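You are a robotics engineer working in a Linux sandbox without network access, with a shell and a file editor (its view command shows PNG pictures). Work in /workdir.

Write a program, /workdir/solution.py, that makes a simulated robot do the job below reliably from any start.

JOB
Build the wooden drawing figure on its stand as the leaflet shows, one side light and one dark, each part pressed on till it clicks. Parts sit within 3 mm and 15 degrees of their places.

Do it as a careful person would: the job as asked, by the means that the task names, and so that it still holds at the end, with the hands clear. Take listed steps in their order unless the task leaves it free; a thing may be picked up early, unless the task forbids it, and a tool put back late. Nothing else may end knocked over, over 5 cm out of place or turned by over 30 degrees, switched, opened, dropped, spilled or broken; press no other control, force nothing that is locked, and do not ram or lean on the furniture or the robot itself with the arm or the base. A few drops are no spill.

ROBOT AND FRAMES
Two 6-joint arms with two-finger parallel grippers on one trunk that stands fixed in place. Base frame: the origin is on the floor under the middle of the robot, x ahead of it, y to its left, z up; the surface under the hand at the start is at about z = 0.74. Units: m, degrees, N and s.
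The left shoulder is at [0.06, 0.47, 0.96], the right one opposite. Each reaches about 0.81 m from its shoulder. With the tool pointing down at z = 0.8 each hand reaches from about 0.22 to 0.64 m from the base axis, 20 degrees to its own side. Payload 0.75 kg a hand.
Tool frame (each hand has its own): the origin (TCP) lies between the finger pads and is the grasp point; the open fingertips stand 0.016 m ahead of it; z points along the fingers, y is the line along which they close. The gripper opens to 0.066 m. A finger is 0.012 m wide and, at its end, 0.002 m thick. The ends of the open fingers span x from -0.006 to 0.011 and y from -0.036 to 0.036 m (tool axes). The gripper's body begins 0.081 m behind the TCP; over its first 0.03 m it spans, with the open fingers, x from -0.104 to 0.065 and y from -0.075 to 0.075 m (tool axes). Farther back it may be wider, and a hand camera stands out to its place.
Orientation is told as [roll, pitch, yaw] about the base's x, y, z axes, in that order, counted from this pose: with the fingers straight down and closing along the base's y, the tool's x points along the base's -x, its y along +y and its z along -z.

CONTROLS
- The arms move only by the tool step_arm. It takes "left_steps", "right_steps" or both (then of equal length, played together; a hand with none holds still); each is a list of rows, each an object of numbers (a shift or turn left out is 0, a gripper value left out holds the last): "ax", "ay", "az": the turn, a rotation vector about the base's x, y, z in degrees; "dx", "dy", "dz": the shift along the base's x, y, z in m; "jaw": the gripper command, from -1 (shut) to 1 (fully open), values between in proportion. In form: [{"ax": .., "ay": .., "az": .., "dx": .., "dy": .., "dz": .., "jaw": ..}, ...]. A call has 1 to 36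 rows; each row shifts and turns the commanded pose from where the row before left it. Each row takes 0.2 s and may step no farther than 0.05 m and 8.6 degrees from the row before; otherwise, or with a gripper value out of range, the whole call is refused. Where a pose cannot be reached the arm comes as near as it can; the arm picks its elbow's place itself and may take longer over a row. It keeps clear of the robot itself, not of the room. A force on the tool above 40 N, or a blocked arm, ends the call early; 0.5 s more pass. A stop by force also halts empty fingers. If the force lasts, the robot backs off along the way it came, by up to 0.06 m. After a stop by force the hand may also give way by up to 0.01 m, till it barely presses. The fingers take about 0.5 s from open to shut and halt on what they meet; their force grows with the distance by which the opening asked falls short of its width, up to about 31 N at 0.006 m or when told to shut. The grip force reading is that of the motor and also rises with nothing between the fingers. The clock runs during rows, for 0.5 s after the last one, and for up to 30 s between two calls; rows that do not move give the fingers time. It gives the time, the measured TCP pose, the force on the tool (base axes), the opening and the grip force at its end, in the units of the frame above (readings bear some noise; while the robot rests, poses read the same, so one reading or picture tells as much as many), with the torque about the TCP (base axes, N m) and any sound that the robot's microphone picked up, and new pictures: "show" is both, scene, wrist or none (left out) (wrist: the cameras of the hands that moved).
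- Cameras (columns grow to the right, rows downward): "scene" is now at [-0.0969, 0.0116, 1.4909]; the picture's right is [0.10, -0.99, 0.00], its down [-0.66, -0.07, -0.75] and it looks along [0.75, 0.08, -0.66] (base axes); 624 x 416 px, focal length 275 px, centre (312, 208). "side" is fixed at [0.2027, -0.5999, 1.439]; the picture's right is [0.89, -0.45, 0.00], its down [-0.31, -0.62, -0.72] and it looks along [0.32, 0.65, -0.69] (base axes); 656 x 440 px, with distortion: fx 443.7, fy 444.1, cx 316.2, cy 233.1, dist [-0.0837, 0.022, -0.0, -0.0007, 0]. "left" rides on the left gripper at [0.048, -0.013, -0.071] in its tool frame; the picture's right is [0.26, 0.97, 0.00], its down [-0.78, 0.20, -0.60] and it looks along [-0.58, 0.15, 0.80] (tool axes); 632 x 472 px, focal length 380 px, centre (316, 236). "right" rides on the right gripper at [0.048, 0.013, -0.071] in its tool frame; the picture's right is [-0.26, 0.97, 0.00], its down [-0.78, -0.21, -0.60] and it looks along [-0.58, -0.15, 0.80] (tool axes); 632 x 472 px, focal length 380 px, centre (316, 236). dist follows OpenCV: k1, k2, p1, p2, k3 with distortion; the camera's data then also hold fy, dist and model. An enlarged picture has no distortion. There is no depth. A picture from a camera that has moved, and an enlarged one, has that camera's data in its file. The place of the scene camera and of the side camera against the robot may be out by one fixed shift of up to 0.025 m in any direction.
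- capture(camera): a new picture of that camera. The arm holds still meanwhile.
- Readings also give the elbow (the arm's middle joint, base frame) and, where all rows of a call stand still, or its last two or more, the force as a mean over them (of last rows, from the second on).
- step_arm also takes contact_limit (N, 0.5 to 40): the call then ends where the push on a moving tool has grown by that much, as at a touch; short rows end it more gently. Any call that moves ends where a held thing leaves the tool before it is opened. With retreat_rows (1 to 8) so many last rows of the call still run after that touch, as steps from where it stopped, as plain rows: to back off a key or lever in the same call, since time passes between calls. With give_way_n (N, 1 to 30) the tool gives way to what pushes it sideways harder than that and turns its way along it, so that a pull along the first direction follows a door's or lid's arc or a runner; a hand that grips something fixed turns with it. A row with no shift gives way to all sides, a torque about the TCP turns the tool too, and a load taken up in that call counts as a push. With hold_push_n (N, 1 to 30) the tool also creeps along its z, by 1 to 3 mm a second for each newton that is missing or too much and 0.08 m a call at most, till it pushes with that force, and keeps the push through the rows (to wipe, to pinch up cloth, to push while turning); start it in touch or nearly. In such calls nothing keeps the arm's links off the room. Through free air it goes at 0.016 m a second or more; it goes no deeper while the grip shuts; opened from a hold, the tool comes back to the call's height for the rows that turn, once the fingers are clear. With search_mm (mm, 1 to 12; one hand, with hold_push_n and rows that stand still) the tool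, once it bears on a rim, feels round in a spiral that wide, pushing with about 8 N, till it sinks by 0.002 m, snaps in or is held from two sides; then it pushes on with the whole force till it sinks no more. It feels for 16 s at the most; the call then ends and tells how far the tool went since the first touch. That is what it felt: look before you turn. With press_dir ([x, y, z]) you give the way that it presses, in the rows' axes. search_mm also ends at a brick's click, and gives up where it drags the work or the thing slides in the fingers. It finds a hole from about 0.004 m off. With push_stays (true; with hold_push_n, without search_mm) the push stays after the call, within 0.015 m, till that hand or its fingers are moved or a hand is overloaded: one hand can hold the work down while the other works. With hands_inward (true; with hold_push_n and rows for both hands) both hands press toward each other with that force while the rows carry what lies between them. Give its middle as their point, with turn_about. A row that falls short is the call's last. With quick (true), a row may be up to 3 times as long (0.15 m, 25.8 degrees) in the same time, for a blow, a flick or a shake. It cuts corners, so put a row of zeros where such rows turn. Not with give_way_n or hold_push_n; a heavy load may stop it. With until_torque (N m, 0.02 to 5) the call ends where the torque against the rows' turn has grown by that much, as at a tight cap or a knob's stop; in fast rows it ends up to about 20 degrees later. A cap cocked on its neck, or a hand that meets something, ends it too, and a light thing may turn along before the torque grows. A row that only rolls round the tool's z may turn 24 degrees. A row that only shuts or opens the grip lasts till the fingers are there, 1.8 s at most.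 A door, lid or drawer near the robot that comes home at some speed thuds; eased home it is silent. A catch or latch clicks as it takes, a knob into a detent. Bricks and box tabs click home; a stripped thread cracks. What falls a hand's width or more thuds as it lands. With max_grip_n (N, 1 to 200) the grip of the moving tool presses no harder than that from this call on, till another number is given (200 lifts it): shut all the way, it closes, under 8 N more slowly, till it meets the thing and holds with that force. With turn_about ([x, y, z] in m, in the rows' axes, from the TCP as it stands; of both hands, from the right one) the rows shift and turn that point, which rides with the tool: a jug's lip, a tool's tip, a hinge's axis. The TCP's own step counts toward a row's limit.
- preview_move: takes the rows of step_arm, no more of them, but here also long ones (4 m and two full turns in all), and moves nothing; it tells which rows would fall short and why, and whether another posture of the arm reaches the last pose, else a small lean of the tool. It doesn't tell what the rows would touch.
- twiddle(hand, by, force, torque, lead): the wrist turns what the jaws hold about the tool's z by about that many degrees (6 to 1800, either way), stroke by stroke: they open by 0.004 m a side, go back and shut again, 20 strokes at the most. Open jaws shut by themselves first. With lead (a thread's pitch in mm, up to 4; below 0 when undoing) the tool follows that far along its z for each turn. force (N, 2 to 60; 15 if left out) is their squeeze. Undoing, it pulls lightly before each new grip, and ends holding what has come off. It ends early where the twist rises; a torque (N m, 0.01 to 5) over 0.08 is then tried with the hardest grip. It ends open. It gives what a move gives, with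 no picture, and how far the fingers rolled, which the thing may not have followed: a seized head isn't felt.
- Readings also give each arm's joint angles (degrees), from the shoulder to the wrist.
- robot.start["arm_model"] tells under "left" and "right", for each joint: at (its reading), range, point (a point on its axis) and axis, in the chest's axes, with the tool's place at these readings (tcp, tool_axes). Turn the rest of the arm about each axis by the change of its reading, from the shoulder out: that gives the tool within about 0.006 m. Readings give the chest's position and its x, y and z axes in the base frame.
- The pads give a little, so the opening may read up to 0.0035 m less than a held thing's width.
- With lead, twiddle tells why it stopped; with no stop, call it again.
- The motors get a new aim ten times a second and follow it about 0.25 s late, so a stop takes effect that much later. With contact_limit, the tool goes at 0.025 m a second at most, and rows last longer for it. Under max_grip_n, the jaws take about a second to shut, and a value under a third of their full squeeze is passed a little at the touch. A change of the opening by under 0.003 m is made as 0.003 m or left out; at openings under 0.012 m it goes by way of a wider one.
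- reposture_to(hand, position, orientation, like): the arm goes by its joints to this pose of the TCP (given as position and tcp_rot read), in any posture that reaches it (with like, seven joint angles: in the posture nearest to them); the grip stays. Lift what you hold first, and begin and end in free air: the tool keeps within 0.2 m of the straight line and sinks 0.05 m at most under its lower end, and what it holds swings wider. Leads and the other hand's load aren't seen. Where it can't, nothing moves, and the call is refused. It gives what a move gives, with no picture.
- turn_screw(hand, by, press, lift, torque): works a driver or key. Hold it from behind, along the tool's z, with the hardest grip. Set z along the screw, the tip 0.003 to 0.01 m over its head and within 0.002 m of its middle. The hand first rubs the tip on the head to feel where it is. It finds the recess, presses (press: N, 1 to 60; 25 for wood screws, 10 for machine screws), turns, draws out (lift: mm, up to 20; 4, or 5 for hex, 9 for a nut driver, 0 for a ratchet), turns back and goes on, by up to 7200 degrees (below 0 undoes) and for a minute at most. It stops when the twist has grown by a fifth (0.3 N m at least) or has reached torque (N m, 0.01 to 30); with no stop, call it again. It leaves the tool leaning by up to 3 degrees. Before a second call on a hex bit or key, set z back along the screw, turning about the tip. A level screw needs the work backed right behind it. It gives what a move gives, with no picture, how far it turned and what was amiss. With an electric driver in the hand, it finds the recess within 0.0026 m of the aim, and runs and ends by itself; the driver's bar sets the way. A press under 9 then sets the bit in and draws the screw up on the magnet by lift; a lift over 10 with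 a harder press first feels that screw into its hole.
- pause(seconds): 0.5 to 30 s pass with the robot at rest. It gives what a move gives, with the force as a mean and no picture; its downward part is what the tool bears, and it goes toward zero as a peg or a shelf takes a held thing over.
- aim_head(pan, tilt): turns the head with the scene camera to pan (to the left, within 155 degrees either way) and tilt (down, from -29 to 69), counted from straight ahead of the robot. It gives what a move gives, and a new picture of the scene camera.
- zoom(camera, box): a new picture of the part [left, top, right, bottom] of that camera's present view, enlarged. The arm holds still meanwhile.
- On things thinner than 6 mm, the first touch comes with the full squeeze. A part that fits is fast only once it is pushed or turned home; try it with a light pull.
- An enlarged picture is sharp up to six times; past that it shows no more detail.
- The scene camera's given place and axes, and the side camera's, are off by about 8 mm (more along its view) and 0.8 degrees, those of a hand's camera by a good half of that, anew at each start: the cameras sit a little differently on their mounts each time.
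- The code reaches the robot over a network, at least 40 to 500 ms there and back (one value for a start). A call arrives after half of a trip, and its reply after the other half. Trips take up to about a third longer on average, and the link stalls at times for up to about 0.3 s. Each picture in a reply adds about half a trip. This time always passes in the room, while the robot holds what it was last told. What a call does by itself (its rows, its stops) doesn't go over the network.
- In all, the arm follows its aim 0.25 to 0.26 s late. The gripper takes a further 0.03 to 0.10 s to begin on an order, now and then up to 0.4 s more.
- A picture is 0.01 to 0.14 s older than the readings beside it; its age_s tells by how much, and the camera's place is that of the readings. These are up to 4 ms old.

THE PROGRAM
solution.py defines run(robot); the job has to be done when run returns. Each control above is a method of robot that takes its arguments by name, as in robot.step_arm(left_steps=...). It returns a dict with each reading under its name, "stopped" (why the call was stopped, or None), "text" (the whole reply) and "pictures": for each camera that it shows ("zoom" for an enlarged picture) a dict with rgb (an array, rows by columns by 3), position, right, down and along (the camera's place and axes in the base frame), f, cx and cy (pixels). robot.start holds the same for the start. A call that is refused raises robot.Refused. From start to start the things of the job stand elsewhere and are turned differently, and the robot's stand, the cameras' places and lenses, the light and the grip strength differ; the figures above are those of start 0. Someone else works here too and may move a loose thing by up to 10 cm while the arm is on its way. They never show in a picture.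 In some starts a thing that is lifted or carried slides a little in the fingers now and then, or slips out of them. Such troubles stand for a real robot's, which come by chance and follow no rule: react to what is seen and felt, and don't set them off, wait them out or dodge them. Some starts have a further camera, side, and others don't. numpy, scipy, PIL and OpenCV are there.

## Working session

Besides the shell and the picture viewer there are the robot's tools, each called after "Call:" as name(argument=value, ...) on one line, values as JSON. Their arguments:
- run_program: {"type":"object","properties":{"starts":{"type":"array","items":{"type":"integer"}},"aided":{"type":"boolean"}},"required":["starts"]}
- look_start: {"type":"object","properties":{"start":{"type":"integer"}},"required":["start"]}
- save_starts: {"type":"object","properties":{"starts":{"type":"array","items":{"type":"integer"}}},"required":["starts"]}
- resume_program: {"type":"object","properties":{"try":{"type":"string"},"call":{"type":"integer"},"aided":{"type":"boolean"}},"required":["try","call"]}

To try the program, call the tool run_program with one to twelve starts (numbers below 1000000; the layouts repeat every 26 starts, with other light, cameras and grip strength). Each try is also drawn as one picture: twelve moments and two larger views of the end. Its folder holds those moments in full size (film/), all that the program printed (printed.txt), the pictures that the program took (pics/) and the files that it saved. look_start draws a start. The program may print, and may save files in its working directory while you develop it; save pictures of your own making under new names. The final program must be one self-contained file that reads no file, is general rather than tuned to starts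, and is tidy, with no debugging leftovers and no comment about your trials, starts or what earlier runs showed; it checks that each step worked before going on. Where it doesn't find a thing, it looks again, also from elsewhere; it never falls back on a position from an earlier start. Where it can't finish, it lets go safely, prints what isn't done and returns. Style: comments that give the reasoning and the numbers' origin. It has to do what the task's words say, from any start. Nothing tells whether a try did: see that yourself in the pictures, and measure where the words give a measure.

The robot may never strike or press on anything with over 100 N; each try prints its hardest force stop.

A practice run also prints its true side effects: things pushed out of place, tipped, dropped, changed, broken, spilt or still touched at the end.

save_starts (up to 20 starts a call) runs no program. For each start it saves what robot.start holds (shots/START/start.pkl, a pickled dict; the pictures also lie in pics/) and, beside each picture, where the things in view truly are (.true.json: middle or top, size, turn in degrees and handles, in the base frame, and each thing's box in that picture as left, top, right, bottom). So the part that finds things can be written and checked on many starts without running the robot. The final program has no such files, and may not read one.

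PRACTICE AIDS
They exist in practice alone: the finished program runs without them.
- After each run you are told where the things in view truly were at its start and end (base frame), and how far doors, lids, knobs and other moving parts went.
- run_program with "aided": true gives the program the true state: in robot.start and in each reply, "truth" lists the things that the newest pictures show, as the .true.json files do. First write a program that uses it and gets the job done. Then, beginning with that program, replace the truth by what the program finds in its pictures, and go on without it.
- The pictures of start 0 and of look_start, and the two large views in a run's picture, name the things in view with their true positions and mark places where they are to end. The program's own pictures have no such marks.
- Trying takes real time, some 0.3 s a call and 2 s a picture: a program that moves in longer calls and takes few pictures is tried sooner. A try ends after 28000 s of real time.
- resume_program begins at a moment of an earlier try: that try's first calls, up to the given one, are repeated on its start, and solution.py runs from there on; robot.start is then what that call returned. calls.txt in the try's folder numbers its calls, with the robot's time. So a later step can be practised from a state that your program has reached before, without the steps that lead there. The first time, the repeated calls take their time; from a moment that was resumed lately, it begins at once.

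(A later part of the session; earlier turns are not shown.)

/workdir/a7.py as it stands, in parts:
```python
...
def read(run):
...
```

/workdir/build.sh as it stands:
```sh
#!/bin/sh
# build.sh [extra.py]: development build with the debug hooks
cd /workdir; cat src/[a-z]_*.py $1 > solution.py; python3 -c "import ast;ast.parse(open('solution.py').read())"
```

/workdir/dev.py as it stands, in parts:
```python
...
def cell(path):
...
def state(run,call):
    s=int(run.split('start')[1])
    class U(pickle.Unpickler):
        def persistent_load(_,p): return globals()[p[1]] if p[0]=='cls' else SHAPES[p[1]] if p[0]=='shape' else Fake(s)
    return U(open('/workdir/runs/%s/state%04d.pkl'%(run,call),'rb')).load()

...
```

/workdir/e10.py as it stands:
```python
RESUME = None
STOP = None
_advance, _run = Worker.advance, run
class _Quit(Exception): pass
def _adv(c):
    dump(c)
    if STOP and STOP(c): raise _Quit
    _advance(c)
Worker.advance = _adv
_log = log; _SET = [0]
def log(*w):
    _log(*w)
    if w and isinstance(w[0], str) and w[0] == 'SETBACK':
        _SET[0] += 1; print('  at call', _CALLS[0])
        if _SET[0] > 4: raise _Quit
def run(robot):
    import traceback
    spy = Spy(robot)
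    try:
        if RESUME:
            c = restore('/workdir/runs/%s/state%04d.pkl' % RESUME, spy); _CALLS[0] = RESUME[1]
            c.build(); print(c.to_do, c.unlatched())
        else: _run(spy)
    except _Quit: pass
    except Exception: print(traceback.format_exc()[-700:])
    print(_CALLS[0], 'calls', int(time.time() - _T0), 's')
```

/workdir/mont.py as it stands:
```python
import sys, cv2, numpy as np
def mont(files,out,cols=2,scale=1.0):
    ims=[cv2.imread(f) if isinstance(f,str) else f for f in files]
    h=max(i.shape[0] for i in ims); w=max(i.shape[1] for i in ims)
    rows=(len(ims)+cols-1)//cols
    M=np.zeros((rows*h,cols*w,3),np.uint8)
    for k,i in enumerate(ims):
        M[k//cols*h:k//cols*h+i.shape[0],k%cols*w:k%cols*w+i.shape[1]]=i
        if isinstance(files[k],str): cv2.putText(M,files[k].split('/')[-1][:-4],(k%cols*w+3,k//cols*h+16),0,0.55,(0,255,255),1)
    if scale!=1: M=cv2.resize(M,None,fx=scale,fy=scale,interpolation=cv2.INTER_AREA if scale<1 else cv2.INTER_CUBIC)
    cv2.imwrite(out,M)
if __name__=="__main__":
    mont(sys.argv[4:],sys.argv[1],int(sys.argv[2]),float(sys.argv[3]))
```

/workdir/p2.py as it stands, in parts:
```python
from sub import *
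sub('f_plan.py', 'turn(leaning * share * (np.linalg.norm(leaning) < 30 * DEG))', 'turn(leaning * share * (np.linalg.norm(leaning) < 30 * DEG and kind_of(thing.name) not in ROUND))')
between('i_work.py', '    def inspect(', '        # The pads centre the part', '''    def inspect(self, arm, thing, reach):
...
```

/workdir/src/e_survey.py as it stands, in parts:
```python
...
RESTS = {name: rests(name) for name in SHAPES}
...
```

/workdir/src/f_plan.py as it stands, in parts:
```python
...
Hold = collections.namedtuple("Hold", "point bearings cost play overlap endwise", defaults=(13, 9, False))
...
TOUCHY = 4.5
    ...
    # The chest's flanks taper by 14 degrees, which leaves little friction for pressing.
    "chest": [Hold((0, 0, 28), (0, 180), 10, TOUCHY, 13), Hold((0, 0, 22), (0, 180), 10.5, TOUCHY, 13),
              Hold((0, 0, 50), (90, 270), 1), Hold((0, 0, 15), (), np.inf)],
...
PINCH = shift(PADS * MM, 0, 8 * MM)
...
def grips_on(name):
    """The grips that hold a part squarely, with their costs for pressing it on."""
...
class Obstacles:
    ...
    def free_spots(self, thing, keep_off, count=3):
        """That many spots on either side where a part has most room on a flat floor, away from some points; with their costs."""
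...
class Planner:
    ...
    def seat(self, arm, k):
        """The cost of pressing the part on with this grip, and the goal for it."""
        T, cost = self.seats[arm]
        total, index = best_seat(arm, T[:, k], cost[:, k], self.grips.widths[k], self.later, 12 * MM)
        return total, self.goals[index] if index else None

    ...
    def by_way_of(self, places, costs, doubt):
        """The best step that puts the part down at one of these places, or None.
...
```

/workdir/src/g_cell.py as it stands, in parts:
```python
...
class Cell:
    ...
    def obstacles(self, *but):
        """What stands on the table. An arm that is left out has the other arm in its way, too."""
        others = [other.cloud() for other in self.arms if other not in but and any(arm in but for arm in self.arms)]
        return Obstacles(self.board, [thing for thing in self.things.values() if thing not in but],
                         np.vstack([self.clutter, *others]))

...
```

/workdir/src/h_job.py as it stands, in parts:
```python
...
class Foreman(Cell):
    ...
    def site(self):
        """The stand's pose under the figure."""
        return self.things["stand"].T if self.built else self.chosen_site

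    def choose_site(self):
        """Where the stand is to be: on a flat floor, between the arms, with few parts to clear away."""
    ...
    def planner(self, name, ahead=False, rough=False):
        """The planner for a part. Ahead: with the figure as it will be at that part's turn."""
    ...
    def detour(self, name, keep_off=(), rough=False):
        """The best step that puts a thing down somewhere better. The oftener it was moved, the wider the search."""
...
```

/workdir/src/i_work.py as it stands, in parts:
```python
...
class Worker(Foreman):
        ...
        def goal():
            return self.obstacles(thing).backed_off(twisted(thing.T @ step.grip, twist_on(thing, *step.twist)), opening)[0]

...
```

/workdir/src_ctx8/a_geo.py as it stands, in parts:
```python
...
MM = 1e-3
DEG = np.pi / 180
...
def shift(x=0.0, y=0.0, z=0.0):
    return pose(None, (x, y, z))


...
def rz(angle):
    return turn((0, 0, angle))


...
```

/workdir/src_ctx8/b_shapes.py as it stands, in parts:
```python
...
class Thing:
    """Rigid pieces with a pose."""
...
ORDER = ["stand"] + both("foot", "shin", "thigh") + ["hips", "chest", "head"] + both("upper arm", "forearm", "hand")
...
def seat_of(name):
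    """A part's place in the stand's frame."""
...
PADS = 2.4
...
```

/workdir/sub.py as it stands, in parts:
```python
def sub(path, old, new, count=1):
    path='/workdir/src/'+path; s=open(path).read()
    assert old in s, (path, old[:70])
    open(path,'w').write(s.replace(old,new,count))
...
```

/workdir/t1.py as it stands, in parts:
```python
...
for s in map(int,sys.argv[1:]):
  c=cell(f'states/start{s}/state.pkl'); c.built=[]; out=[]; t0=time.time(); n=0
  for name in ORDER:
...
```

```bash
cd /workdir && cat > t13.py <<'EOF'
from dev import *
s=int(sys.argv[1]); name='chest'
c=cell(f'states/start{s}/state.pkl'); c.built=[]
c.chosen_site=c.choose_site()
for n in ORDER[:ORDER.index(name)]:
    c.things[n]=Thing(n,c.chosen_site@seat_of(n)); c.built.append(n)
for n,t in c.things.items():
    if n not in c.built: print(n,(t.centre*1000).round(0),t.T[2,:3].round(1))
for it in range(2):
  plan=c.planner(name); spots=plan.obstacles.free_spots(plan.thing,[c.site[:3,3]],5); print([(s.round(2)[:2],round(k,1)) for s,k in spots])
  for way in RESTS[name]:
    options=[(shift(*spot)@rz(yaw*DEG)@way,cost) for spot,cost in spots for yaw in range(0,360,30)]
    s=plan.by_way_of(*map(np.array,zip(*options)),2); print(way[2,:3].round(1), s and (round(s.cost,1),s.arm.name,s.goal[:3,3].round(3),(s.start@s.grip)[:3,2].round(1),(s.goal@s.grip)[:3,2].round(1)))
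  for arm in c.arms:
    T,cost=plan.seats[arm]; print(arm.name,[(k,round(cost[:,k].min(),1),round(plan.seat(arm,k)[0],1)) for k in range(cost.shape[1]) if np.isfinite(cost[:,k].min())])
  st=c.detour(name); c.things[name].T=st.goal
for k,(T,w) in enumerate(zip(plan.grips.poses,plan.grips.widths)): print(k,(T@PINCH)[:3,3]*1000,T[:3,2],round(w*1000),end=' | ')
EOF
OMP_NUM_THREADS=1 python3 t13.py 1 | cut -c1-2500 | sed 's/np.float64//g'
```

```text
dark hand [ 539. -182.  755.] [-0.1  1.  -0.1]
head [524. 240. 772.] [-0. -0.  1.]
light hand [456. 243. 755.] [-0.2  1.  -0.1]
light forearm [386. 294. 756.] [0. 1. 0.]
dark forearm [469. -91. 755.] [ 0.1  1.  -0. ]
dark upper arm [409. -74. 759.] [0.1 1.  0.1]
chest [314. -29. 762.] [-0.  1.  0.]
[(array([0.41, 0.4 ]), (2.9)), (array([ 0.41, -0.36]), (1.7)), (array([0.47, 0.4 ]), (3.2)), (array([ 0.47, -0.36]), (2.0)), (array([0.34, 0.4 ]), (3.4)), (array([ 0.34, -0.36]), (2.2)), (array([0.53, 0.4 ]), (4.0)), (array([ 0.44, -0.4 ]), (2.8)), (array([0.51, 0.17]), (13.9)), (array([ 0.38, -0.4 ]), (2.9))]
[0.  1.  0.1] ((46.8), 'right', array([ 0.39, -0.38,  0.75]), array([ 0.2,  0. , -1. ]), array([-0.1, -0.1, -1. ]))
[ 0.  -1.   0.1] None
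[0. 0. 1.] None
left [(24, (12.9), (12.9)), (25, (13.4), (13.4)), (26, (12.0), (12.0)), (27, (12.5), (12.5)), (28, (11.6), (11.6)), (29, (12.1), (12.1)), (30, (11.5), (11.5)), (31, (12.0), (12.0)), (58, (13.4), (13.4)), (59, (13.9), (13.9)), (60, (12.5), (12.5)), (61, (13.0), (13.0)), (62, (12.1), (12.1)), (63, (12.6), (12.6)), (64, (12.0), (12.0)), (65, (12.5), (12.5)), (66, (12.1), (12.1)), (67, (12.6), (12.6)), (76, (2.4), (2.4)), (77, (2.9), (2.9)), (78, (1.4), (1.4)), (79, (1.9), (1.9)), (80, (1.1), (1.1)), (81, (1.6), (1.6)), (82, (1.0), (1.0)), (83, (1.5), (1.5)), (84, (1.1), (1.1)), (85, (1.6), (1.6)), (86, (1.2), (1.2)), (87, (1.7), (1.7)), (88, (1.4), (1.4)), (89, (1.9), (1.9)), (90, (1.8), (1.8)), (91, (2.3), (2.3)), (92, (2.2), (2.2)), (93, (2.7), (2.7)), (94, (3.4), (3.4)), (95, (3.6), (3.6))]
right [(24, (12.9), (12.9)), (25, (13.4), (13.4)), (26, (11.9), (11.9)), (27, (12.4), (12.4)), (28, (11.6), (11.6)), (29, (12.1), (12.1)), (30, (11.5), (11.5)), (31, (12.0), (12.0)), (58, (13.4), (13.4)), (59, (13.9), (13.9)), (60, (12.4), (12.4)), (61, (12.9), (12.9)), (62, (12.1), (12.1)), (63, (12.6), (12.6)), (64, (12.0), (12.0)), (65, (12.5), (12.5)), (66, (12.1), (12.1)), (67, (12.6), (12.6)), (108, (2.4), (2.4)), (109, (2.9), (2.9)), (110, (1.4), (1.4)), (111, (1.9), (1.9)), (112, (1.1), (1.1)), (113, (1.6), (1.6)), (114, (1.0), (1.0)), (115, (1.5), (1.5)), (116, (1.1), (1.1)), (117, (1.6), (1.6)), (118, (1.2), (1.2)), (119, (1.7), (1.7)), (120, (1.4), (1.4)), (121, (1.9), (1.9)), (122, (1.8), (1.8)), (123, (2.3), (2.3)), (124, (3.2), (3.2)), (125, (3.4), (3.4))]
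[(array([0.41, 0.4 ]), (2.9)), (array([ 0.41, -0.36]), (1.7)), (array([0.47, 0.4 ]), (3.2)), (array([ 0.47, -0.36]), (2.0)), (array([0.34, 0.4 ]), (3.4)), (array([ 0.34, -0.36]), (2.2)), (array([0.53, 0.4 ]), (4.0)), (array([ 0.44, -0.4 ]), (2.8)), (array([0.51, 0.17]), (13.9)), (array([ 0.38, -0.4 ]), (2.9))]
[0.  1.  0.1] ((46.7), 'right', array([ 0.39, -0.38,  0.75]), array([-0.1, -0.1, -1. ]), array([-0.1, -0.1, -1. ]))
[ 0.  -1.   0.1] None
[0. 0. 1.] None
left [(24, (12.9), (12.9)), (25, (13.4), (13.4)), (26, (12.0), (12.0)), (27, (12.5), (12.5)), (28, (11.6), (11.6)), (29, (12.1), (12.1)), (30, (11.5), (11.5)), (31, (12.0), (12.0)), (58, (13.4), (13.4)), (59, (13.9), (13.9)), (60, (12.5), (12.5)), (61, (13.0), (13.0)), (62, (12.1), (12.1)), (63, (12.6), (12.6)), (64, (12.0), (12.0)), (65, (12.5), (12.5)), (66, (12.1), (12.1)), (67, (12.6), (12.6)), (76, (2.4), (2.4)), (77, (2.9), (2.9)), (78, (1.4), (1.4)), (79, (1.9), (1.9)), (80, (1.1), (1.1)), (81, (1.6), (1.6)), (82, (1.0), (1.0)), (83, (1.5), (1.5)), (84, (1.1), (1.1)), (85, (1.6), (1.6)), (86, (1.2), (1.2)), (87, (1.7), (1.7)), (88, (1.4), (1.4)), (89, (1.9), (1.9)), (90, (1.8), (1.8)), (91, (2.3), (2.3)), (92, (2.2), (2.2)), (93, (2.7), (2.7)), (94, (3.4), (3.4)), (95, (3.6), (3.6))]
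right [(24, (12.9), (12.9)), (25, (13.4), (13.4)), (26, (11.9), (11.9)), (27, (12.4), (12.4)), (28, (11.6), (11.6)), (29, (12.1), (12.1)), (30, (11.5), (11.5)), (31, (12.0), (12.0)), (58, (13.4), (13.4)), (59, (13.9), (13.9)), (60, (12.4), (12.4)), (61, (12.9), (12.9)), (62, (12.1), (12.1)), (63, (12.6), (12.6)), (64, (12.0), (12.0)), (65, (12.5), (12.5)), (66, (12.1), (12.1)), (67, (12.6), (12.6)), (108, (2.4), (2.4)), (109, (2.9), (2.9)), (110, (1.4), (1.4)), (111, (1.9), (1.9)), (112, (1.1), (1.1)), (113, (1.6), (1.6)), (114, (1.0), (1.0)), (115, (1.5), (1.5)), (116, (1.1), (1.1)), (117, (1.6), (1.6)), (118, (1.2), (1.2)), (119, (1.7), (1.7)), (120, (1.4), (1.4)), (121, (1.9), (1.9)), (122, (1.8), (1.8)), (123, (2.3), (2.3)), (124, (3.2), (3.2)), (125, (3.4), (3.4))]
0 [-0.   -3.01 31.99] [ 0.  -0.6  0.8] 51 | 1 [-0.   -3.01 31.99] [ 0.  -0.6  0.8] 51 | 2 [ 0.   -3.47 31.6 ] [ 0.   -0.69  0.72] 51 | 3 [ 0.   -3.47 31.6 ] [ 0.   -0.69  0.72] 51 | 4 [ 0.   -3.83 31.21] [ 0.   -0.77  0.64] 50 | 5 [ 0.   -3.83 31.21] [ 0.   -0.77  0.64] 50 | 6 [-0.   -4.41 30.35] [ 0.   -0.88  0.47] 49 | 7 [-0.   -4.41 30.35] [ 0.   -0.88  0.47] 49 | 8 [-0.   -4.83 29.29] [ 0.   -0.97  0.26] 49 | 9 [-0.   -4.83 29.29] [ 0.   -0.97  0.26] 49 | 10 [-0. -5. 28.] [ 0. -1.  0.] 49 | 11 [-0. -5. 28.] [ 0. -1.  0.] 49 | 12 [-0.   -4.92 27.13] [ 0.   -0.98 -0.17] 49 | 13 [-0.   -4.92 27.13] [ 0.   -0.98 -0.17] 49 | 14 [ 0.   -4.7  26.29] [ 0.   -0.94 -0.34] 49 | 15 [ 0.   -4.7  26.29] [ 0.   -0.94 -0.34] 49 | 16 [ 0.    3.01 31.99] [0.  0.6 0.8] 51 | 17 [ 0.    3.01 31.99] [0.  0.6 0.8] 51 | 18 [ 0.    3.47 31.6 ] [0.   0.69 0.72] 51 | 19 [ 0.    3.47 31.6 ] [0.   0.69 0.72] 51 | 20 [ 0.    3.83 31.21] [0.   0.77 0.64] 50 | 21 [ 0.    3.83 31.21] [0.   0.77 0.64] 50 | 22 [ 0.    4.41 30.35] [0.   0.88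 0.47] 49 | 23 [ 0.    4.41 30.35] [0.   0.88 0.47] 49 | 24 [ 0.    4.83 29.29] [0.   0.97 0.26] 49 | 25 [ 0.    4.83 29.29] [0.   0.97 0.26] 49 | 26 [ 0.  5. 28.] [0. 1. 0.] 49 | 27 [ 0.  5. 28.] [0. 1. 0.] 49 | 28 [ 0.    4.92 27.13] [ 0.    0.98 -0.17] 49 | 29 [ 0.    4.92 27.13] [ 0.    0.98 -0.17] 49 | 30 [-0.    4.7  26.29] [ 0.    0.94 -0.34] 49 | 31 [-0.    4.7  26.29] [ 0.    0.94 -0.34] 49 | 32 [-0.   -3.01 25.99] [ 0.  -0.6  0.8] 48 | 33 [-0.   -3.01 25.99] [ 0.  -0.6  0.8] 48 | 34 [ 0.   -3.47 25.6 ] [ 0.   -0.69  0.72] 48 | 35 [ 0.   -3.47 25.6 ] [ 0.   -0.69  0.72] 48 | 36 [-0.   -3.83 25.21] [ 0.   -0.77  0.64] 47 | 37 [-0.   -3.83 25.21] [ 0.   -0.77  0.64] 47 | 38 [ 0.   -4.41 24.35] [ 0.   -0.88  0.47] 46 | 39 [ 0.   -4.41 24.35] [ 0.   -0.88  0.47] 46 | 40 [-0.   -4.83 23.29] [ 0.   -0.97  0.26] 45 | 41 [-0.   -4.83 23.29] [ 0.   -0.97  0.26] 45 | 42 [-0. -5. 22.] [ 0. -1.  0.] 46 | 43 [-0. -5. 22.] [ 0. -1.  0.] 46 | 44 [-0.   -4.92 21.13] [ 0.   -0.98 -0.17] 46 | 45 [-0.   -4.92 21.13] [ 0.   -0.98 -0.17] 46 | 46 [-0.   -4.7  20.29] [ 0.   -0.94 -0.34] 46 | 47 [-0.   -4.7  20.29] [ 0.   -0.94 -0.34] 46 | 48 [ 0.   -4.41 19.65] [ 0.   -0.88 -0.47] 46 | 49 [ 0.   -4.41 19.65] [ 0.   -0.88 -0.47] 46 | 50 [-0.    3.01 25.99] [0.  0.6 0.8] 48 | 51 [-0.    3.01 25.99] [0.  0.6 0.8] 48 | 52 [-0.    3.47 25.6 ] [0.   0.69 0.72] 48 | 53 [-0.    3.47 25.6 ] [0.   0.69 0.72] 48 | 54 [-0.    3.83 25.21] [0.   0.77 0.64] 47 | 55 [-0.    3.83 2
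```

```bash
cd /workdir && python3 - <<'EOF'
from sub import *
sub('f_plan.py','Hold((0, 0, 22), (0, 180), 10.5, TOUCHY, 13)','Hold((0, 0, 22), (0, 180), 10.5, TOUCHY)')
EOF
export OMP_NUM_THREADS=1; python3 - <<'EOF'
from dev import *
for n in ('chest','hips'):
  for g in grips_on(n)[::2]:
    T=g[0]; print('%.0f,%.0f:%.0f w%.0f c%.0f'%(*((T@shift(PADS*MM,0,16*MM-g[2]))[:3,3]*1000)[[0,2]],np.degrees(np.arcsin(-T[2,2])),g[1]*1000,g[3]),end=' | ')
  print()
EOF
(python3 t1.py 1 14 2 > o1.txt 2>&1 & python3 t1.py 11 16 10 > o2.txt 2>&1; wait; cat o1.txt o2.txt)
```

```text
-0,28:-53 w51 cinf | 0,28:-46 w51 cinf | 0,28:-40 w50 cinf | -0,28:-28 w49 cinf | -0,28:-15 w49 c11 | -0,28:-0 w49 c10 | -0,28:10 w49 c10 | 0,28:20 w49 c10 | 0,28:-53 w51 cinf | 0,28:-46 w51 cinf | 0,28:-40 w50 cinf | 0,28:-28 w49 cinf | 0,28:-15 w49 c11 | 0,28:-0 w49 c10 | 0,28:10 w49 c10 | -0,28:20 w49 c10 | -0,22:-53 w48 cinf | 0,22:-46 w47 cinf | 0,22:-40 w46 cinf | -0,22:-28 w46 cinf | -0,22:-15 w46 c12 | -0,22:-0 w46 c11 | -0,22:10 w45 c11 | -0,22:20 w46 c10 | -0,22:28 w46 c11 | 0,22:34 w47 c11 | -0,22:-53 w48 cinf | -0,22:-46 w47 cinf | -0,22:-40 w46 cinf | -0,22:-28 w46 cinf | -0,22:-15 w46 c12 | -0,22:-0 w46 c11 | -0,22:10 w45 c11 | -0,22:20 w46 c10 | -0,22:28 w46 c11 | -0,22:34 w47 c11 | 0,50:-53 w31 cinf | 0,50:-46 w31 cinf | 0,50:-40 w31 cinf | 0,50:-28 w31 cinf | 0,50:-15 w31 c2 | 0,50:-0 w31 c1 | 0,50:10 w31 c1 | 0,50:20 w31 c1 | 0,50:28 w31 c1 | 0,50:34 w31 c1 | 0,50:40 w30 c1 | 0,50:46 w30 c2 | 0,50:53 w30 c2 | 0,50:60 w30 c3 | 0,50:75 w30 c4 | 0,50:90 w30 c6 | 0,50:-53 w31 cinf | 0,50:-46 w31 cinf | 0,50:-40 w31 cinf | 0,50:-28 w31 cinf | 0,50:-15 w31 c2 | 0,50:-0 w31 c1 | 0,50:10 w31 c1 | 0,50:20 w31 c1 | 0,50:28 w31 c1 | 0,50:34 w31 c1 | 0,50:40 w30 c1 | 0,50:46 w30 c2 | 0,50:53 w30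 c2 | 0,50:60 w30 c3 | 0,50:75 w30 c4 | 0,50:90 w30 c6 | 
-0,9:-53 w60 cinf | -0,9:-46 w60 cinf | -0,9:-40 w60 cinf | -0,9:-28 w60 cinf | -0,9:-15 w60 c1 | -0,9:-0 w60 c0 | 0,9:10 w60 c0 | 0,9:20 w60 c0 | 0,9:28 w60 c0 | 0,9:34 w60 c0 | 0,9:40 w60 c0 | 0,9:46 w60 c1 | 0,9:53 w60 c1 | 0,9:60 w60 c2 | 0,9:75 w60 c3 | -0,9:90 w60 c5 | 0,13:-53 w32 cinf | 0,13:-46 w32 cinf | 0,13:-40 w32 cinf | 0,13:-28 w32 cinf | 0,13:-15 w32 c1 | 0,13:-0 w32 c0 | 0,13:10 w32 c0 | 0,13:20 w32 c0 | 0,13:28 w33 c0 | 0,13:34 w33 c0 | 0,13:40 w33 c0 | 0,13:46 w33 c1 | 0,13:53 w33 c1 | 0,13:60 w33 c2 | 0,13:75 w33 c3 | 0,13:90 w33 c5 | -13,16:-6 w34 cinf | -13,16:-7 w34 cinf | -13,16:-8 w34 cinf | -13,15:-9 w34 cinf | -13,15:-10 w34 cinf | -13,15:-10 w34 cinf | -13,15:-10 w34 cinf | -13,15:-9 w34 cinf | -13,15:-9 w34 cinf | -13,15:-8 w34 cinf | -13,15:-8 w34 cinf | -13,17:-7 w37 cinf | -13,18:-6 w40 cinf | -13,18:-5 w40 cinf | -13,19:-3 w39 cinf | -13,19:0 w39 cinf | 13,18:-6 w40 cinf | 13,17:-7 w37 cinf | 13,15:-8 w34 cinf | 13,15:-9 w34 cinf | 13,15:-10 w34 cinf | 13,15:-10 w34 cinf | 13,15:-10 w34 cinf | 13,15:-9 w34 cinf | 13,15:-9 w34 cinf | 13,15:-8 w34 cinf | 13,16:-8 w34 cinf | 13,16:-7 w34 cinf | 13,16:-6 w34 cinf | 13,16:-5 w34 cinf | 13,16:-3 w34 cinf | 13,16:0 w34 cinf | 
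1 42s [0.46 0.02] 23 lifo~1,12:r27>(0.40,-0.21,l) lifo:r13>(0.42,-0.20,u) lifo:r8 dafo:r20>(0.42,-0.20,l) dafo:r8>(0.42,-0.20,u) dafo:r7 Hch:r20>(0.38,-0.37,l) lish:l2>(0.42,0.25,l) lish:l0 dash:r0 lith:l0 dath:r0 hi:l2 ch:r9>(0.41,-0.35,u) ch:r2 he:l0 liupar:l0 daupar:r0 lifa:l0 dafa:r2 liha:l22>(0.41,0.23,lR22) liha:l5 daha~0.5,0:r10
14 26s [ 0.45 -0.  ] 22 Hlifo:l22>(0.47,0.17,l) st:l1 lifo:l8>(0.47,0.18,u) lifo:l5 dafo:r13>(0.42,-0.25,u) dafo:r10 lish:l0 dash:r0 lith:l0 dath:r1 hi:r3 ch:r20>(0.30,-0.24,l) ch:r8>(0.30,-0.20,u) ch:r2 he:l0 liupar:l4 daupar:r1 lifa:l6 dafa:r2 liha:l6 daha:r23>(0.41,-0.16,lR35) daha:r5
2 38s [ 0.43 -0.  ] 23 Hdath:r5>(0.36,-0.28,l) Hch:l9>(0.44,0.22,u) Hdafa:r3>(0.42,-0.29,l) Hdafo:r12>(0.52,-0.24,u) st~1,0:r4 lifo:l15>(0.30,-0.16,u) lifo:r10 dafo:r7 lish:l0 dash:r1 lith:l1 dath:r0 hi:l5>(0.30,0.27,l) hi:l3 ch:l2 he:l0 liupar:l0>(0.43,0.22,l) liupar:l0 daupar:l11 lifa:l2 dafa:r0 liha:l7 daha~1,0:r6
11 40s [0.48 0.02] 23 Hch:r30>(0.39,-0.34,lR45) Hhi:l23>(0.46,0.30,lR57) Hdafo:l21>(0.42,0.23,l) Hlifo~1,0:l20>(0.54,0.21,u) st:l2 lifo:l10 dafo:l12>(0.40,0.22,u) dafo:l10 lish:l1 dash:r1 lith:l0 dath:r0 hi:l2 ch:r8>(0.53,-0.31,u) ch:r1 he:l0 liupar:l1 daupar:r0 lifa:l1 dafa:r3 liha:l7>(0.41,0.18,l) liha:l5 daha~0.5,0:r11
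16 28s [0.46 0.03] 20 lifo:l22>(0.35,0.16,l) lifo:l11>(0.36,0.16,u) lifo:l7 dafo:r16>(0.46,-0.19,u) dafo:r9 Hch:r10>(0.41,-0.34,u) lish:l0 dash:r2 lith:l0 dath:r1 hi:l4>(0.43,0.26,l) hi:l1 ch:r2 he:l0 liupar:l0 daupar:r0 lifa:l1 dafa:r0 liha:l6 daha:r14
10 25s [0.43 0.03] 22 Hch:r21>(0.31,-0.28,l) Hhi:l3>(0.40,0.22,l) st~1,0:l8 lifo:l20>(0.41,0.28,l) lifo:l8>(0.41,0.30,u) lifo:l6 dafo:r14>(0.52,-0.17,u) dafo:r9 lish:l0 dash:r1 lith:l1 dath:r0 hi:l2 ch:r7>(0.41,-0.31,u) ch:r2 he:l0 liupar:l0 daupar:r4 lifa:l1 dafa:r0 liha:l5 daha~1,0:r8
```

```bash
cd /workdir && ./build.sh e10.py && (python3 -m pyflakes solution.py 2>&1 | head); cat > lint.py <<'EOF'
import ast,sys,builtins,symtable
src=open(sys.argv[1]).read(); top=symtable.symtable(src,'x','exec')
known={s.get_name() for s in top.get_symbols() if s.is_assigned() or s.is_imported() or s.is_namespace()}|set(dir(builtins))
def walk(t):
    for s in t.get_symbols():
        if s.is_global() and s.is_referenced() and s.get_name() not in known: print('undefined',t.get_name(),s.get_name())
        if t.get_type()=='function' and s.is_local() and s.is_assigned() and not s.is_referenced() and s.get_name()!='_' and not any(s.get_name() in [x.get_name() for x in c.get_symbols()] for c in t.get_children()): print('unused',t.get_name(),s.get_name())
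    for c in t.get_children(): walk(c)
walk(top)
tree=ast.parse(src); used={n.attr for n in ast.walk(tree) if isinstance(n,ast.Attribute)}|{n.id for n in ast.walk(tree) if isinstance(n,ast.Name) and isinstance(n.ctx,ast.Load)}
for n in ast.walk(tree):
    if isinstance(n,(ast.FunctionDef,ast.ClassDef)) and n.name not in used and not n.name.startswith('__'): print('never used',n.name)
for s in top.get_symbols():
    if s.get_name() not in used: print('unused global',s.get_name())
EOF
python3 lint.py solution.py
```

```text
python3.13: No module named pyflakes
unused bearers_of other
unused fingers side
unused fit sign
unused search wooden
unused rests thing
unused guesses k
unused begin T
unused take_stock held
unused detour ways
unused clearings goal
unused put_aside middle
unused f w
never used persistent_id
never used persistent_load
unused global sys
```

Call:
run_program(starts=[35,37,28,0])

```text
start 35: the program ran to its end; ended at 1162 s after 667 calls; force stops 4, the hardest at 61 N; side effects: figure chest is still touched; figure dark arm is still touched; picture: runs/034_start35/film.png
truly, at the start (base frame, m): weighted figure stand middle [0.462, -0.03, 0.83], turned -90.0 degrees; light foot middle [0.285, 0.026, 0.749], turned 89.0 degrees; light shin middle [0.411, 0.124, 0.757], turned 6.0 degrees; light thigh middle [0.275, 0.228, 0.75], turned -178.0 degrees; dark foot middle [0.358, -0.121, 0.758], turned -168.0 degrees; dark shin middle [0.417, -0.161, 0.757], turned -87.0 degrees; dark thigh middle [0.501, -0.19, 0.759], turned -164.0 degrees; hips middle [0.473, 0.3, 0.755], turned 169.0 degrees; chest middle [0.459, -0.365, 0.755], turned -32.0 degrees; head middle [0.527, 0.19, 0.772], turned -90.0 degrees; light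 upper arm middle [0.555, -0.025, 0.757], turned -25.0 degrees; light forearm middle [0.478, 0.175, 0.755], turned 28.0 degrees; light hand middle [0.559, 0.232, 0.755], turned 118.0 degrees; dark upper arm middle [0.366, -0.049, 0.757], turned 86.0 degrees; dark forearm middle [0.386, -0.232, 0.755], turned 3.0 degrees; dark hand middle [0.302, -0.053, 0.746], turned 36.0 degrees
truly, at the end (base frame, m): weighted figure stand middle [0.484, -0.144, 0.835], turned -75.0 degrees; light foot middle [0.463, -0.129, 0.787], turned -74.0 degrees; light shin middle [0.477, -0.126, 0.822], turned 90.0 degrees; light thigh middle [0.484, -0.124, 0.881], turned 89.0 degrees; dark foot middle [0.473, -0.165, 0.787], turned -77.0 degrees; dark shin middle [0.487, -0.162, 0.822], turned -99.0 degrees; dark thigh middle [0.494, -0.161, 0.88], turned -88.0 degrees; hips middle [0.495, -0.142, 0.928], turned 106.0 degrees; chest middle [0.501, -0.141, 0.976], turned -73.0 degrees; head middle [0.507, -0.14, 1.027], turned -64.0 degrees; light upper arm middle [0.497, -0.104, 1.027], turned 98.0 degrees; light forearm middle [0.479, 0.175, 0.755], turned 29.0 degrees; light hand middle [0.559, 0.232, 0.755], turned 118.0 degrees; dark upper arm middle [0.507, -0.166, 1.029], turned -73.0 degrees; dark forearm middle [0.387, -0.232, 0.755], turned 2.0 degrees; dark hand middle [0.302, -0.053, 0.746], turned 36.0 degrees
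Setback at the dark upper arm: the dark upper arm doesn't click.
  at call 650
Setback at the dark upper arm: the right arm was stopped (stopped in row 6 (right hand): the force on the tool passed its limit at 61 N (the readings are from after the stop); the commanded pose is now the measured one).
  at call 655
Setback at the dark upper arm: the right arm was stopped (stopped in row 5 (right hand): the force on the tool passed its limit at 60 N (the readings are from after the stop); the commanded pose is now the measured one).
  at call 659
Setback at the dark upper arm: the right arm was stopped (stopped in row 5 (right hand): the force on the tool passed its limit at 57 N (the readings are from after the stop); the commanded pose is now the measured one).
  at call 663
Setback at the dark upper arm: the right arm was stopped (stopped in row 5 (right hand): the force on the tool passed its limit at 50 N (the readings are from after the stop); the commanded pose is now the measured one).
  at call 667
667 calls 1706 s

start 37: the program ran to its end; ended at 332 s after 179 calls; force stops 0; side effects: none; picture: runs/034_start37/film.png
truly, at the start (base frame, m): weighted figure stand middle [0.33, 0.175, 0.826], turned 160.0 degrees; light foot middle [0.63, 0.046, 0.753], turned 2.0 degrees; light shin middle [0.381, 0.303, 0.757], turned -138.0 degrees; light thigh middle [0.516, 0.337, 0.759], turned 176.0 degrees; dark foot middle [0.394, 0.011, 0.758], turned 13.0 degrees; dark shin middle [0.461, -0.155, 0.757], turned 168.0 degrees; dark thigh middle [0.473, -0.229, 0.759], turned -73.0 degrees; hips middle [0.636, 0.132, 0.756], turned 33.0 degrees; chest middle [0.612, -0.041, 0.764], turned 76.0 degrees; head middle [0.577, 0.289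, 0.772], turned -89.0 degrees; light upper arm middle [0.466, 0.171, 0.757], turned -117.0 degrees; light forearm middle [0.477, 0.386, 0.746], turned 84.0 degrees; light hand middle [0.653, 0.234, 0.746], turned 129.0 degrees; dark upper arm middle [0.388, -0.142, 0.757], turned 176.0 degrees; dark forearm middle [0.481, -0.078, 0.755], turned -139.0 degrees; dark hand middle [0.537, -0.196, 0.755], turned 148.0 degrees
truly, at the end (base frame, m): weighted figure stand middle [0.431, -0.001, 0.83], turned -91.0 degrees; light foot middle [0.631, 0.046, 0.753], turned 2.0 degrees; light shin middle [0.381, 0.303, 0.757], turned -138.0 degrees; light thigh middle [0.516, 0.337, 0.759], turned 176.0 degrees; dark foot middle [0.442, 0.217, 0.758], turned 152.0 degrees; dark shin middle [0.461, -0.155, 0.757], turned 168.0 degrees; dark thigh middle [0.473, -0.229, 0.759], turned -73.0 degrees; hips middle [0.463, 0.276, 0.764], turned -2.0 degrees; chest middle [0.385, -0.302, 0.755], turned -118.0 degrees; head middle [0.577, 0.289, 0.772], turned -89.0 degrees; light upper arm middle [0.466, 0.171, 0.757], turned -117.0 degrees; light forearm middle [0.477, 0.386, 0.746], turned 84.0 degrees; light hand middle [0.653, 0.234, 0.746], turned 129.0 degrees; dark upper arm middle [0.389, -0.142, 0.757], turned 176.0 degrees; dark forearm middle [0.481, -0.078, 0.755], turned -139.0 degrees; dark hand middle [0.537, -0.196, 0.755], turned 148.0 degrees
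Setback at the stand: the right arm was stopped (stopped in row 3 (right hand): the held thing left the tool; the commanded pose is now the measured one).
  at call 27
Setback at the light foot: no hand can take the light foot.
  at call 115
Setback at the light foot: no hand can take the light foot.
  at call 123
Setback at the light foot: no hand can take the light foot.
  at call 171
Setback at the light foot: no hand can take the light foot.
  at call 179
179 calls 587 s

start 28: the program ran to its end; ended at 714 s after 326 calls; force stops 2, the hardest at 40 N; side effects: none; picture: runs/034_start28/film.png
truly, at the start (base frame, m): weighted figure stand middle [0.629, -0.102, 0.828], turned 177.0 degrees; light foot middle [0.39, 0.456, 0.749], turned -170.0 degrees; light shin middle [0.446, 0.364, 0.757], turned -5.0 degrees; light thigh middle [0.507, 0.345, 0.759], turned -89.0 degrees; dark foot middle [0.482, -0.113, 0.758], turned 69.0 degrees; dark shin middle [0.401, -0.077, 0.757], turned 83.0 degrees; dark thigh middle [0.545, 0.057, 0.759], turned -28.0 degrees; hips middle [0.644, 0.125, 0.755], turned 175.0 degrees; chest middle [0.404, 0.115, 0.764], turned 106.0 degrees; head middle [0.577, 0.34, 0.772], turned -90.0 degrees; light upper arm middle [0.667, 0.221, 0.748], turned 22.0 degrees; light forearm middle [0.665, 0.354, 0.746], turned 176.0 degrees; light hand middle [0.62, 0.389, 0.753], turned -95.0 degrees; dark upper arm middle [0.498, 0.093, 0.757], turned -70.0 degrees; dark forearm middle [0.467, -0.027, 0.755], turned 53.0 degrees; dark hand middle [0.44, -0.237, 0.746], turned 123.0 degrees
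truly, at the end (base frame, m): weighted figure stand middle [0.51, -0.381, 0.857], turned 50.0 degrees; light foot middle [0.39, 0.456, 0.749], turned -170.0 degrees; light shin middle [0.446, 0.364, 0.757], turned -5.0 degrees; light thigh middle [0.506, 0.345, 0.759], turned -89.0 degrees; dark foot middle [0.394, -0.309, 0.752], turned 96.0 degrees; dark shin middle [0.401, -0.077, 0.757], turned 83.0 degrees; dark thigh middle [0.363, -0.232, 0.75], turned 72.0 degrees; hips middle [0.644, 0.125, 0.755], turned 175.0 degrees; chest middle [0.426, 0.217, 0.785], turned -2.0 degrees; head middle [0.577, 0.34, 0.772], turned -90.0 degrees; light upper arm middle [0.667, 0.221, 0.748], turned 22.0 degrees; light forearm middle [0.665, 0.354, 0.746], turned 176.0 degrees; light hand middle [0.621, 0.39, 0.752], turned -93.0 degrees; dark upper arm middle [0.498, 0.093, 0.757], turned -70.0 degrees; dark forearm middle [0.325, -0.152, 0.746], turned -129.0 degrees; dark hand middle [0.44, -0.237, 0.746], turned 123.0 degrees
Setback at the stand: the right arm was stopped (stopped in row 2 (right hand): the force on the tool passed its limit at 40 N (the readings are from after the stop); the commanded pose is now the measured one).
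  at call 147
Setback at the stand: the right arm was stopped (stopped in row 3 (right hand): the force on the tool passed its limit at 40 N (the readings are from after the stop); the commanded pose is now the measured one).
  at call 151
Setback at the stand: the stand has left the fingers.
  at call 266
Setback at the stand: the right arm was stopped (stopped in row 7 (right hand): the held thing left the tool; the commanded pose is now the measured one).
  at call 291
Setback at the stand: the stand is not to be seen.
  at call 326
326 calls 1026 s

start 0: the program ran to its end; ended at 665 s after 318 calls; force stops 0; side effects: figure light foot is still touched; picture: runs/034_start0/film.png
truly, at the start (base frame, m): weighted figure stand middle [0.429, 0.042, 0.83], turned -4.0 degrees; light foot middle [0.331, 0.053, 0.758], turned 141.0 degrees; light shin middle [0.421, 0.201, 0.757], turned 92.0 degrees; light thigh middle [0.516, 0.306, 0.759], turned -137.0 degrees; dark foot middle [0.402, -0.054, 0.758], turned -41.0 degrees; dark shin middle [0.375, -0.212, 0.757], turned 57.0 degrees; dark thigh middle [0.362, -0.314, 0.75], turned -137.0 degrees; hips middle [0.59, 0.074, 0.756], turned 18.0 degrees; chest middle [0.585, -0.201, 0.76], turned -49.0 degrees; head middle [0.527, 0.24, 0.772], turned -90.0 degrees; light upper arm middle [0.341, 0.36, 0.748], turned 51.0 degrees; light forearm middle [0.477, 0.22, 0.755], turned 61.0 degrees; light hand middle [0.575, 0.325, 0.746], turned 73.0 degrees; dark upper arm middle [0.457, -0.132, 0.757], turned 116.0 degrees; dark forearm middle [0.408, -0.161, 0.755], turned 128.0 degrees; dark hand middle [0.328, -0.255, 0.755], turned -14.0 degrees
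truly, at the end (base frame, m): weighted figure stand middle [0.434, 0.032, 0.83], turned -88.0 degrees; light foot middle [0.391, 0.044, 0.837], turned -88.0 degrees; light shin middle [0.421, 0.201, 0.757], turned 92.0 degrees; light thigh middle [0.516, 0.306, 0.759], turned -137.0 degrees; dark foot middle [0.506, -0.24, 0.758], turned -152.0 degrees; dark shin middle [0.375, -0.212, 0.757], turned 57.0 degrees; dark thigh middle [0.362, -0.314, 0.75], turned -137.0 degrees; hips middle [0.371, 0.141, 0.764], turned 85.0 degrees; chest middle [0.586, -0.201, 0.76], turned -49.0 degrees; head middle [0.527, 0.24, 0.772], turned -90.0 degrees; light upper arm middle [0.341, 0.36, 0.748], turned 51.0 degrees; light forearm middle [0.477, 0.22, 0.755], turned 61.0 degrees; light hand middle [0.575, 0.325, 0.746], turned 73.0 degrees; dark upper arm middle [0.457, -0.132, 0.757], turned 116.0 degrees; dark forearm middle [0.408, -0.161, 0.755], turned 128.0 degrees; dark hand middle [0.328, -0.255, 0.755], turned -14.0 degrees
Setback at the light foot: the right arm was stopped (out of reach).
  at call 156
Setback at the light foot: the right arm was stopped (out of reach).
  at call 196
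Setback at the light foot: the right arm was stopped (out of reach).
  at call 236
Setback at the light foot: the right arm was stopped (out of reach).
  at call 278
Setback at the light foot: the right arm was stopped (out of reach).
  at call 318
318 calls 960 s
```

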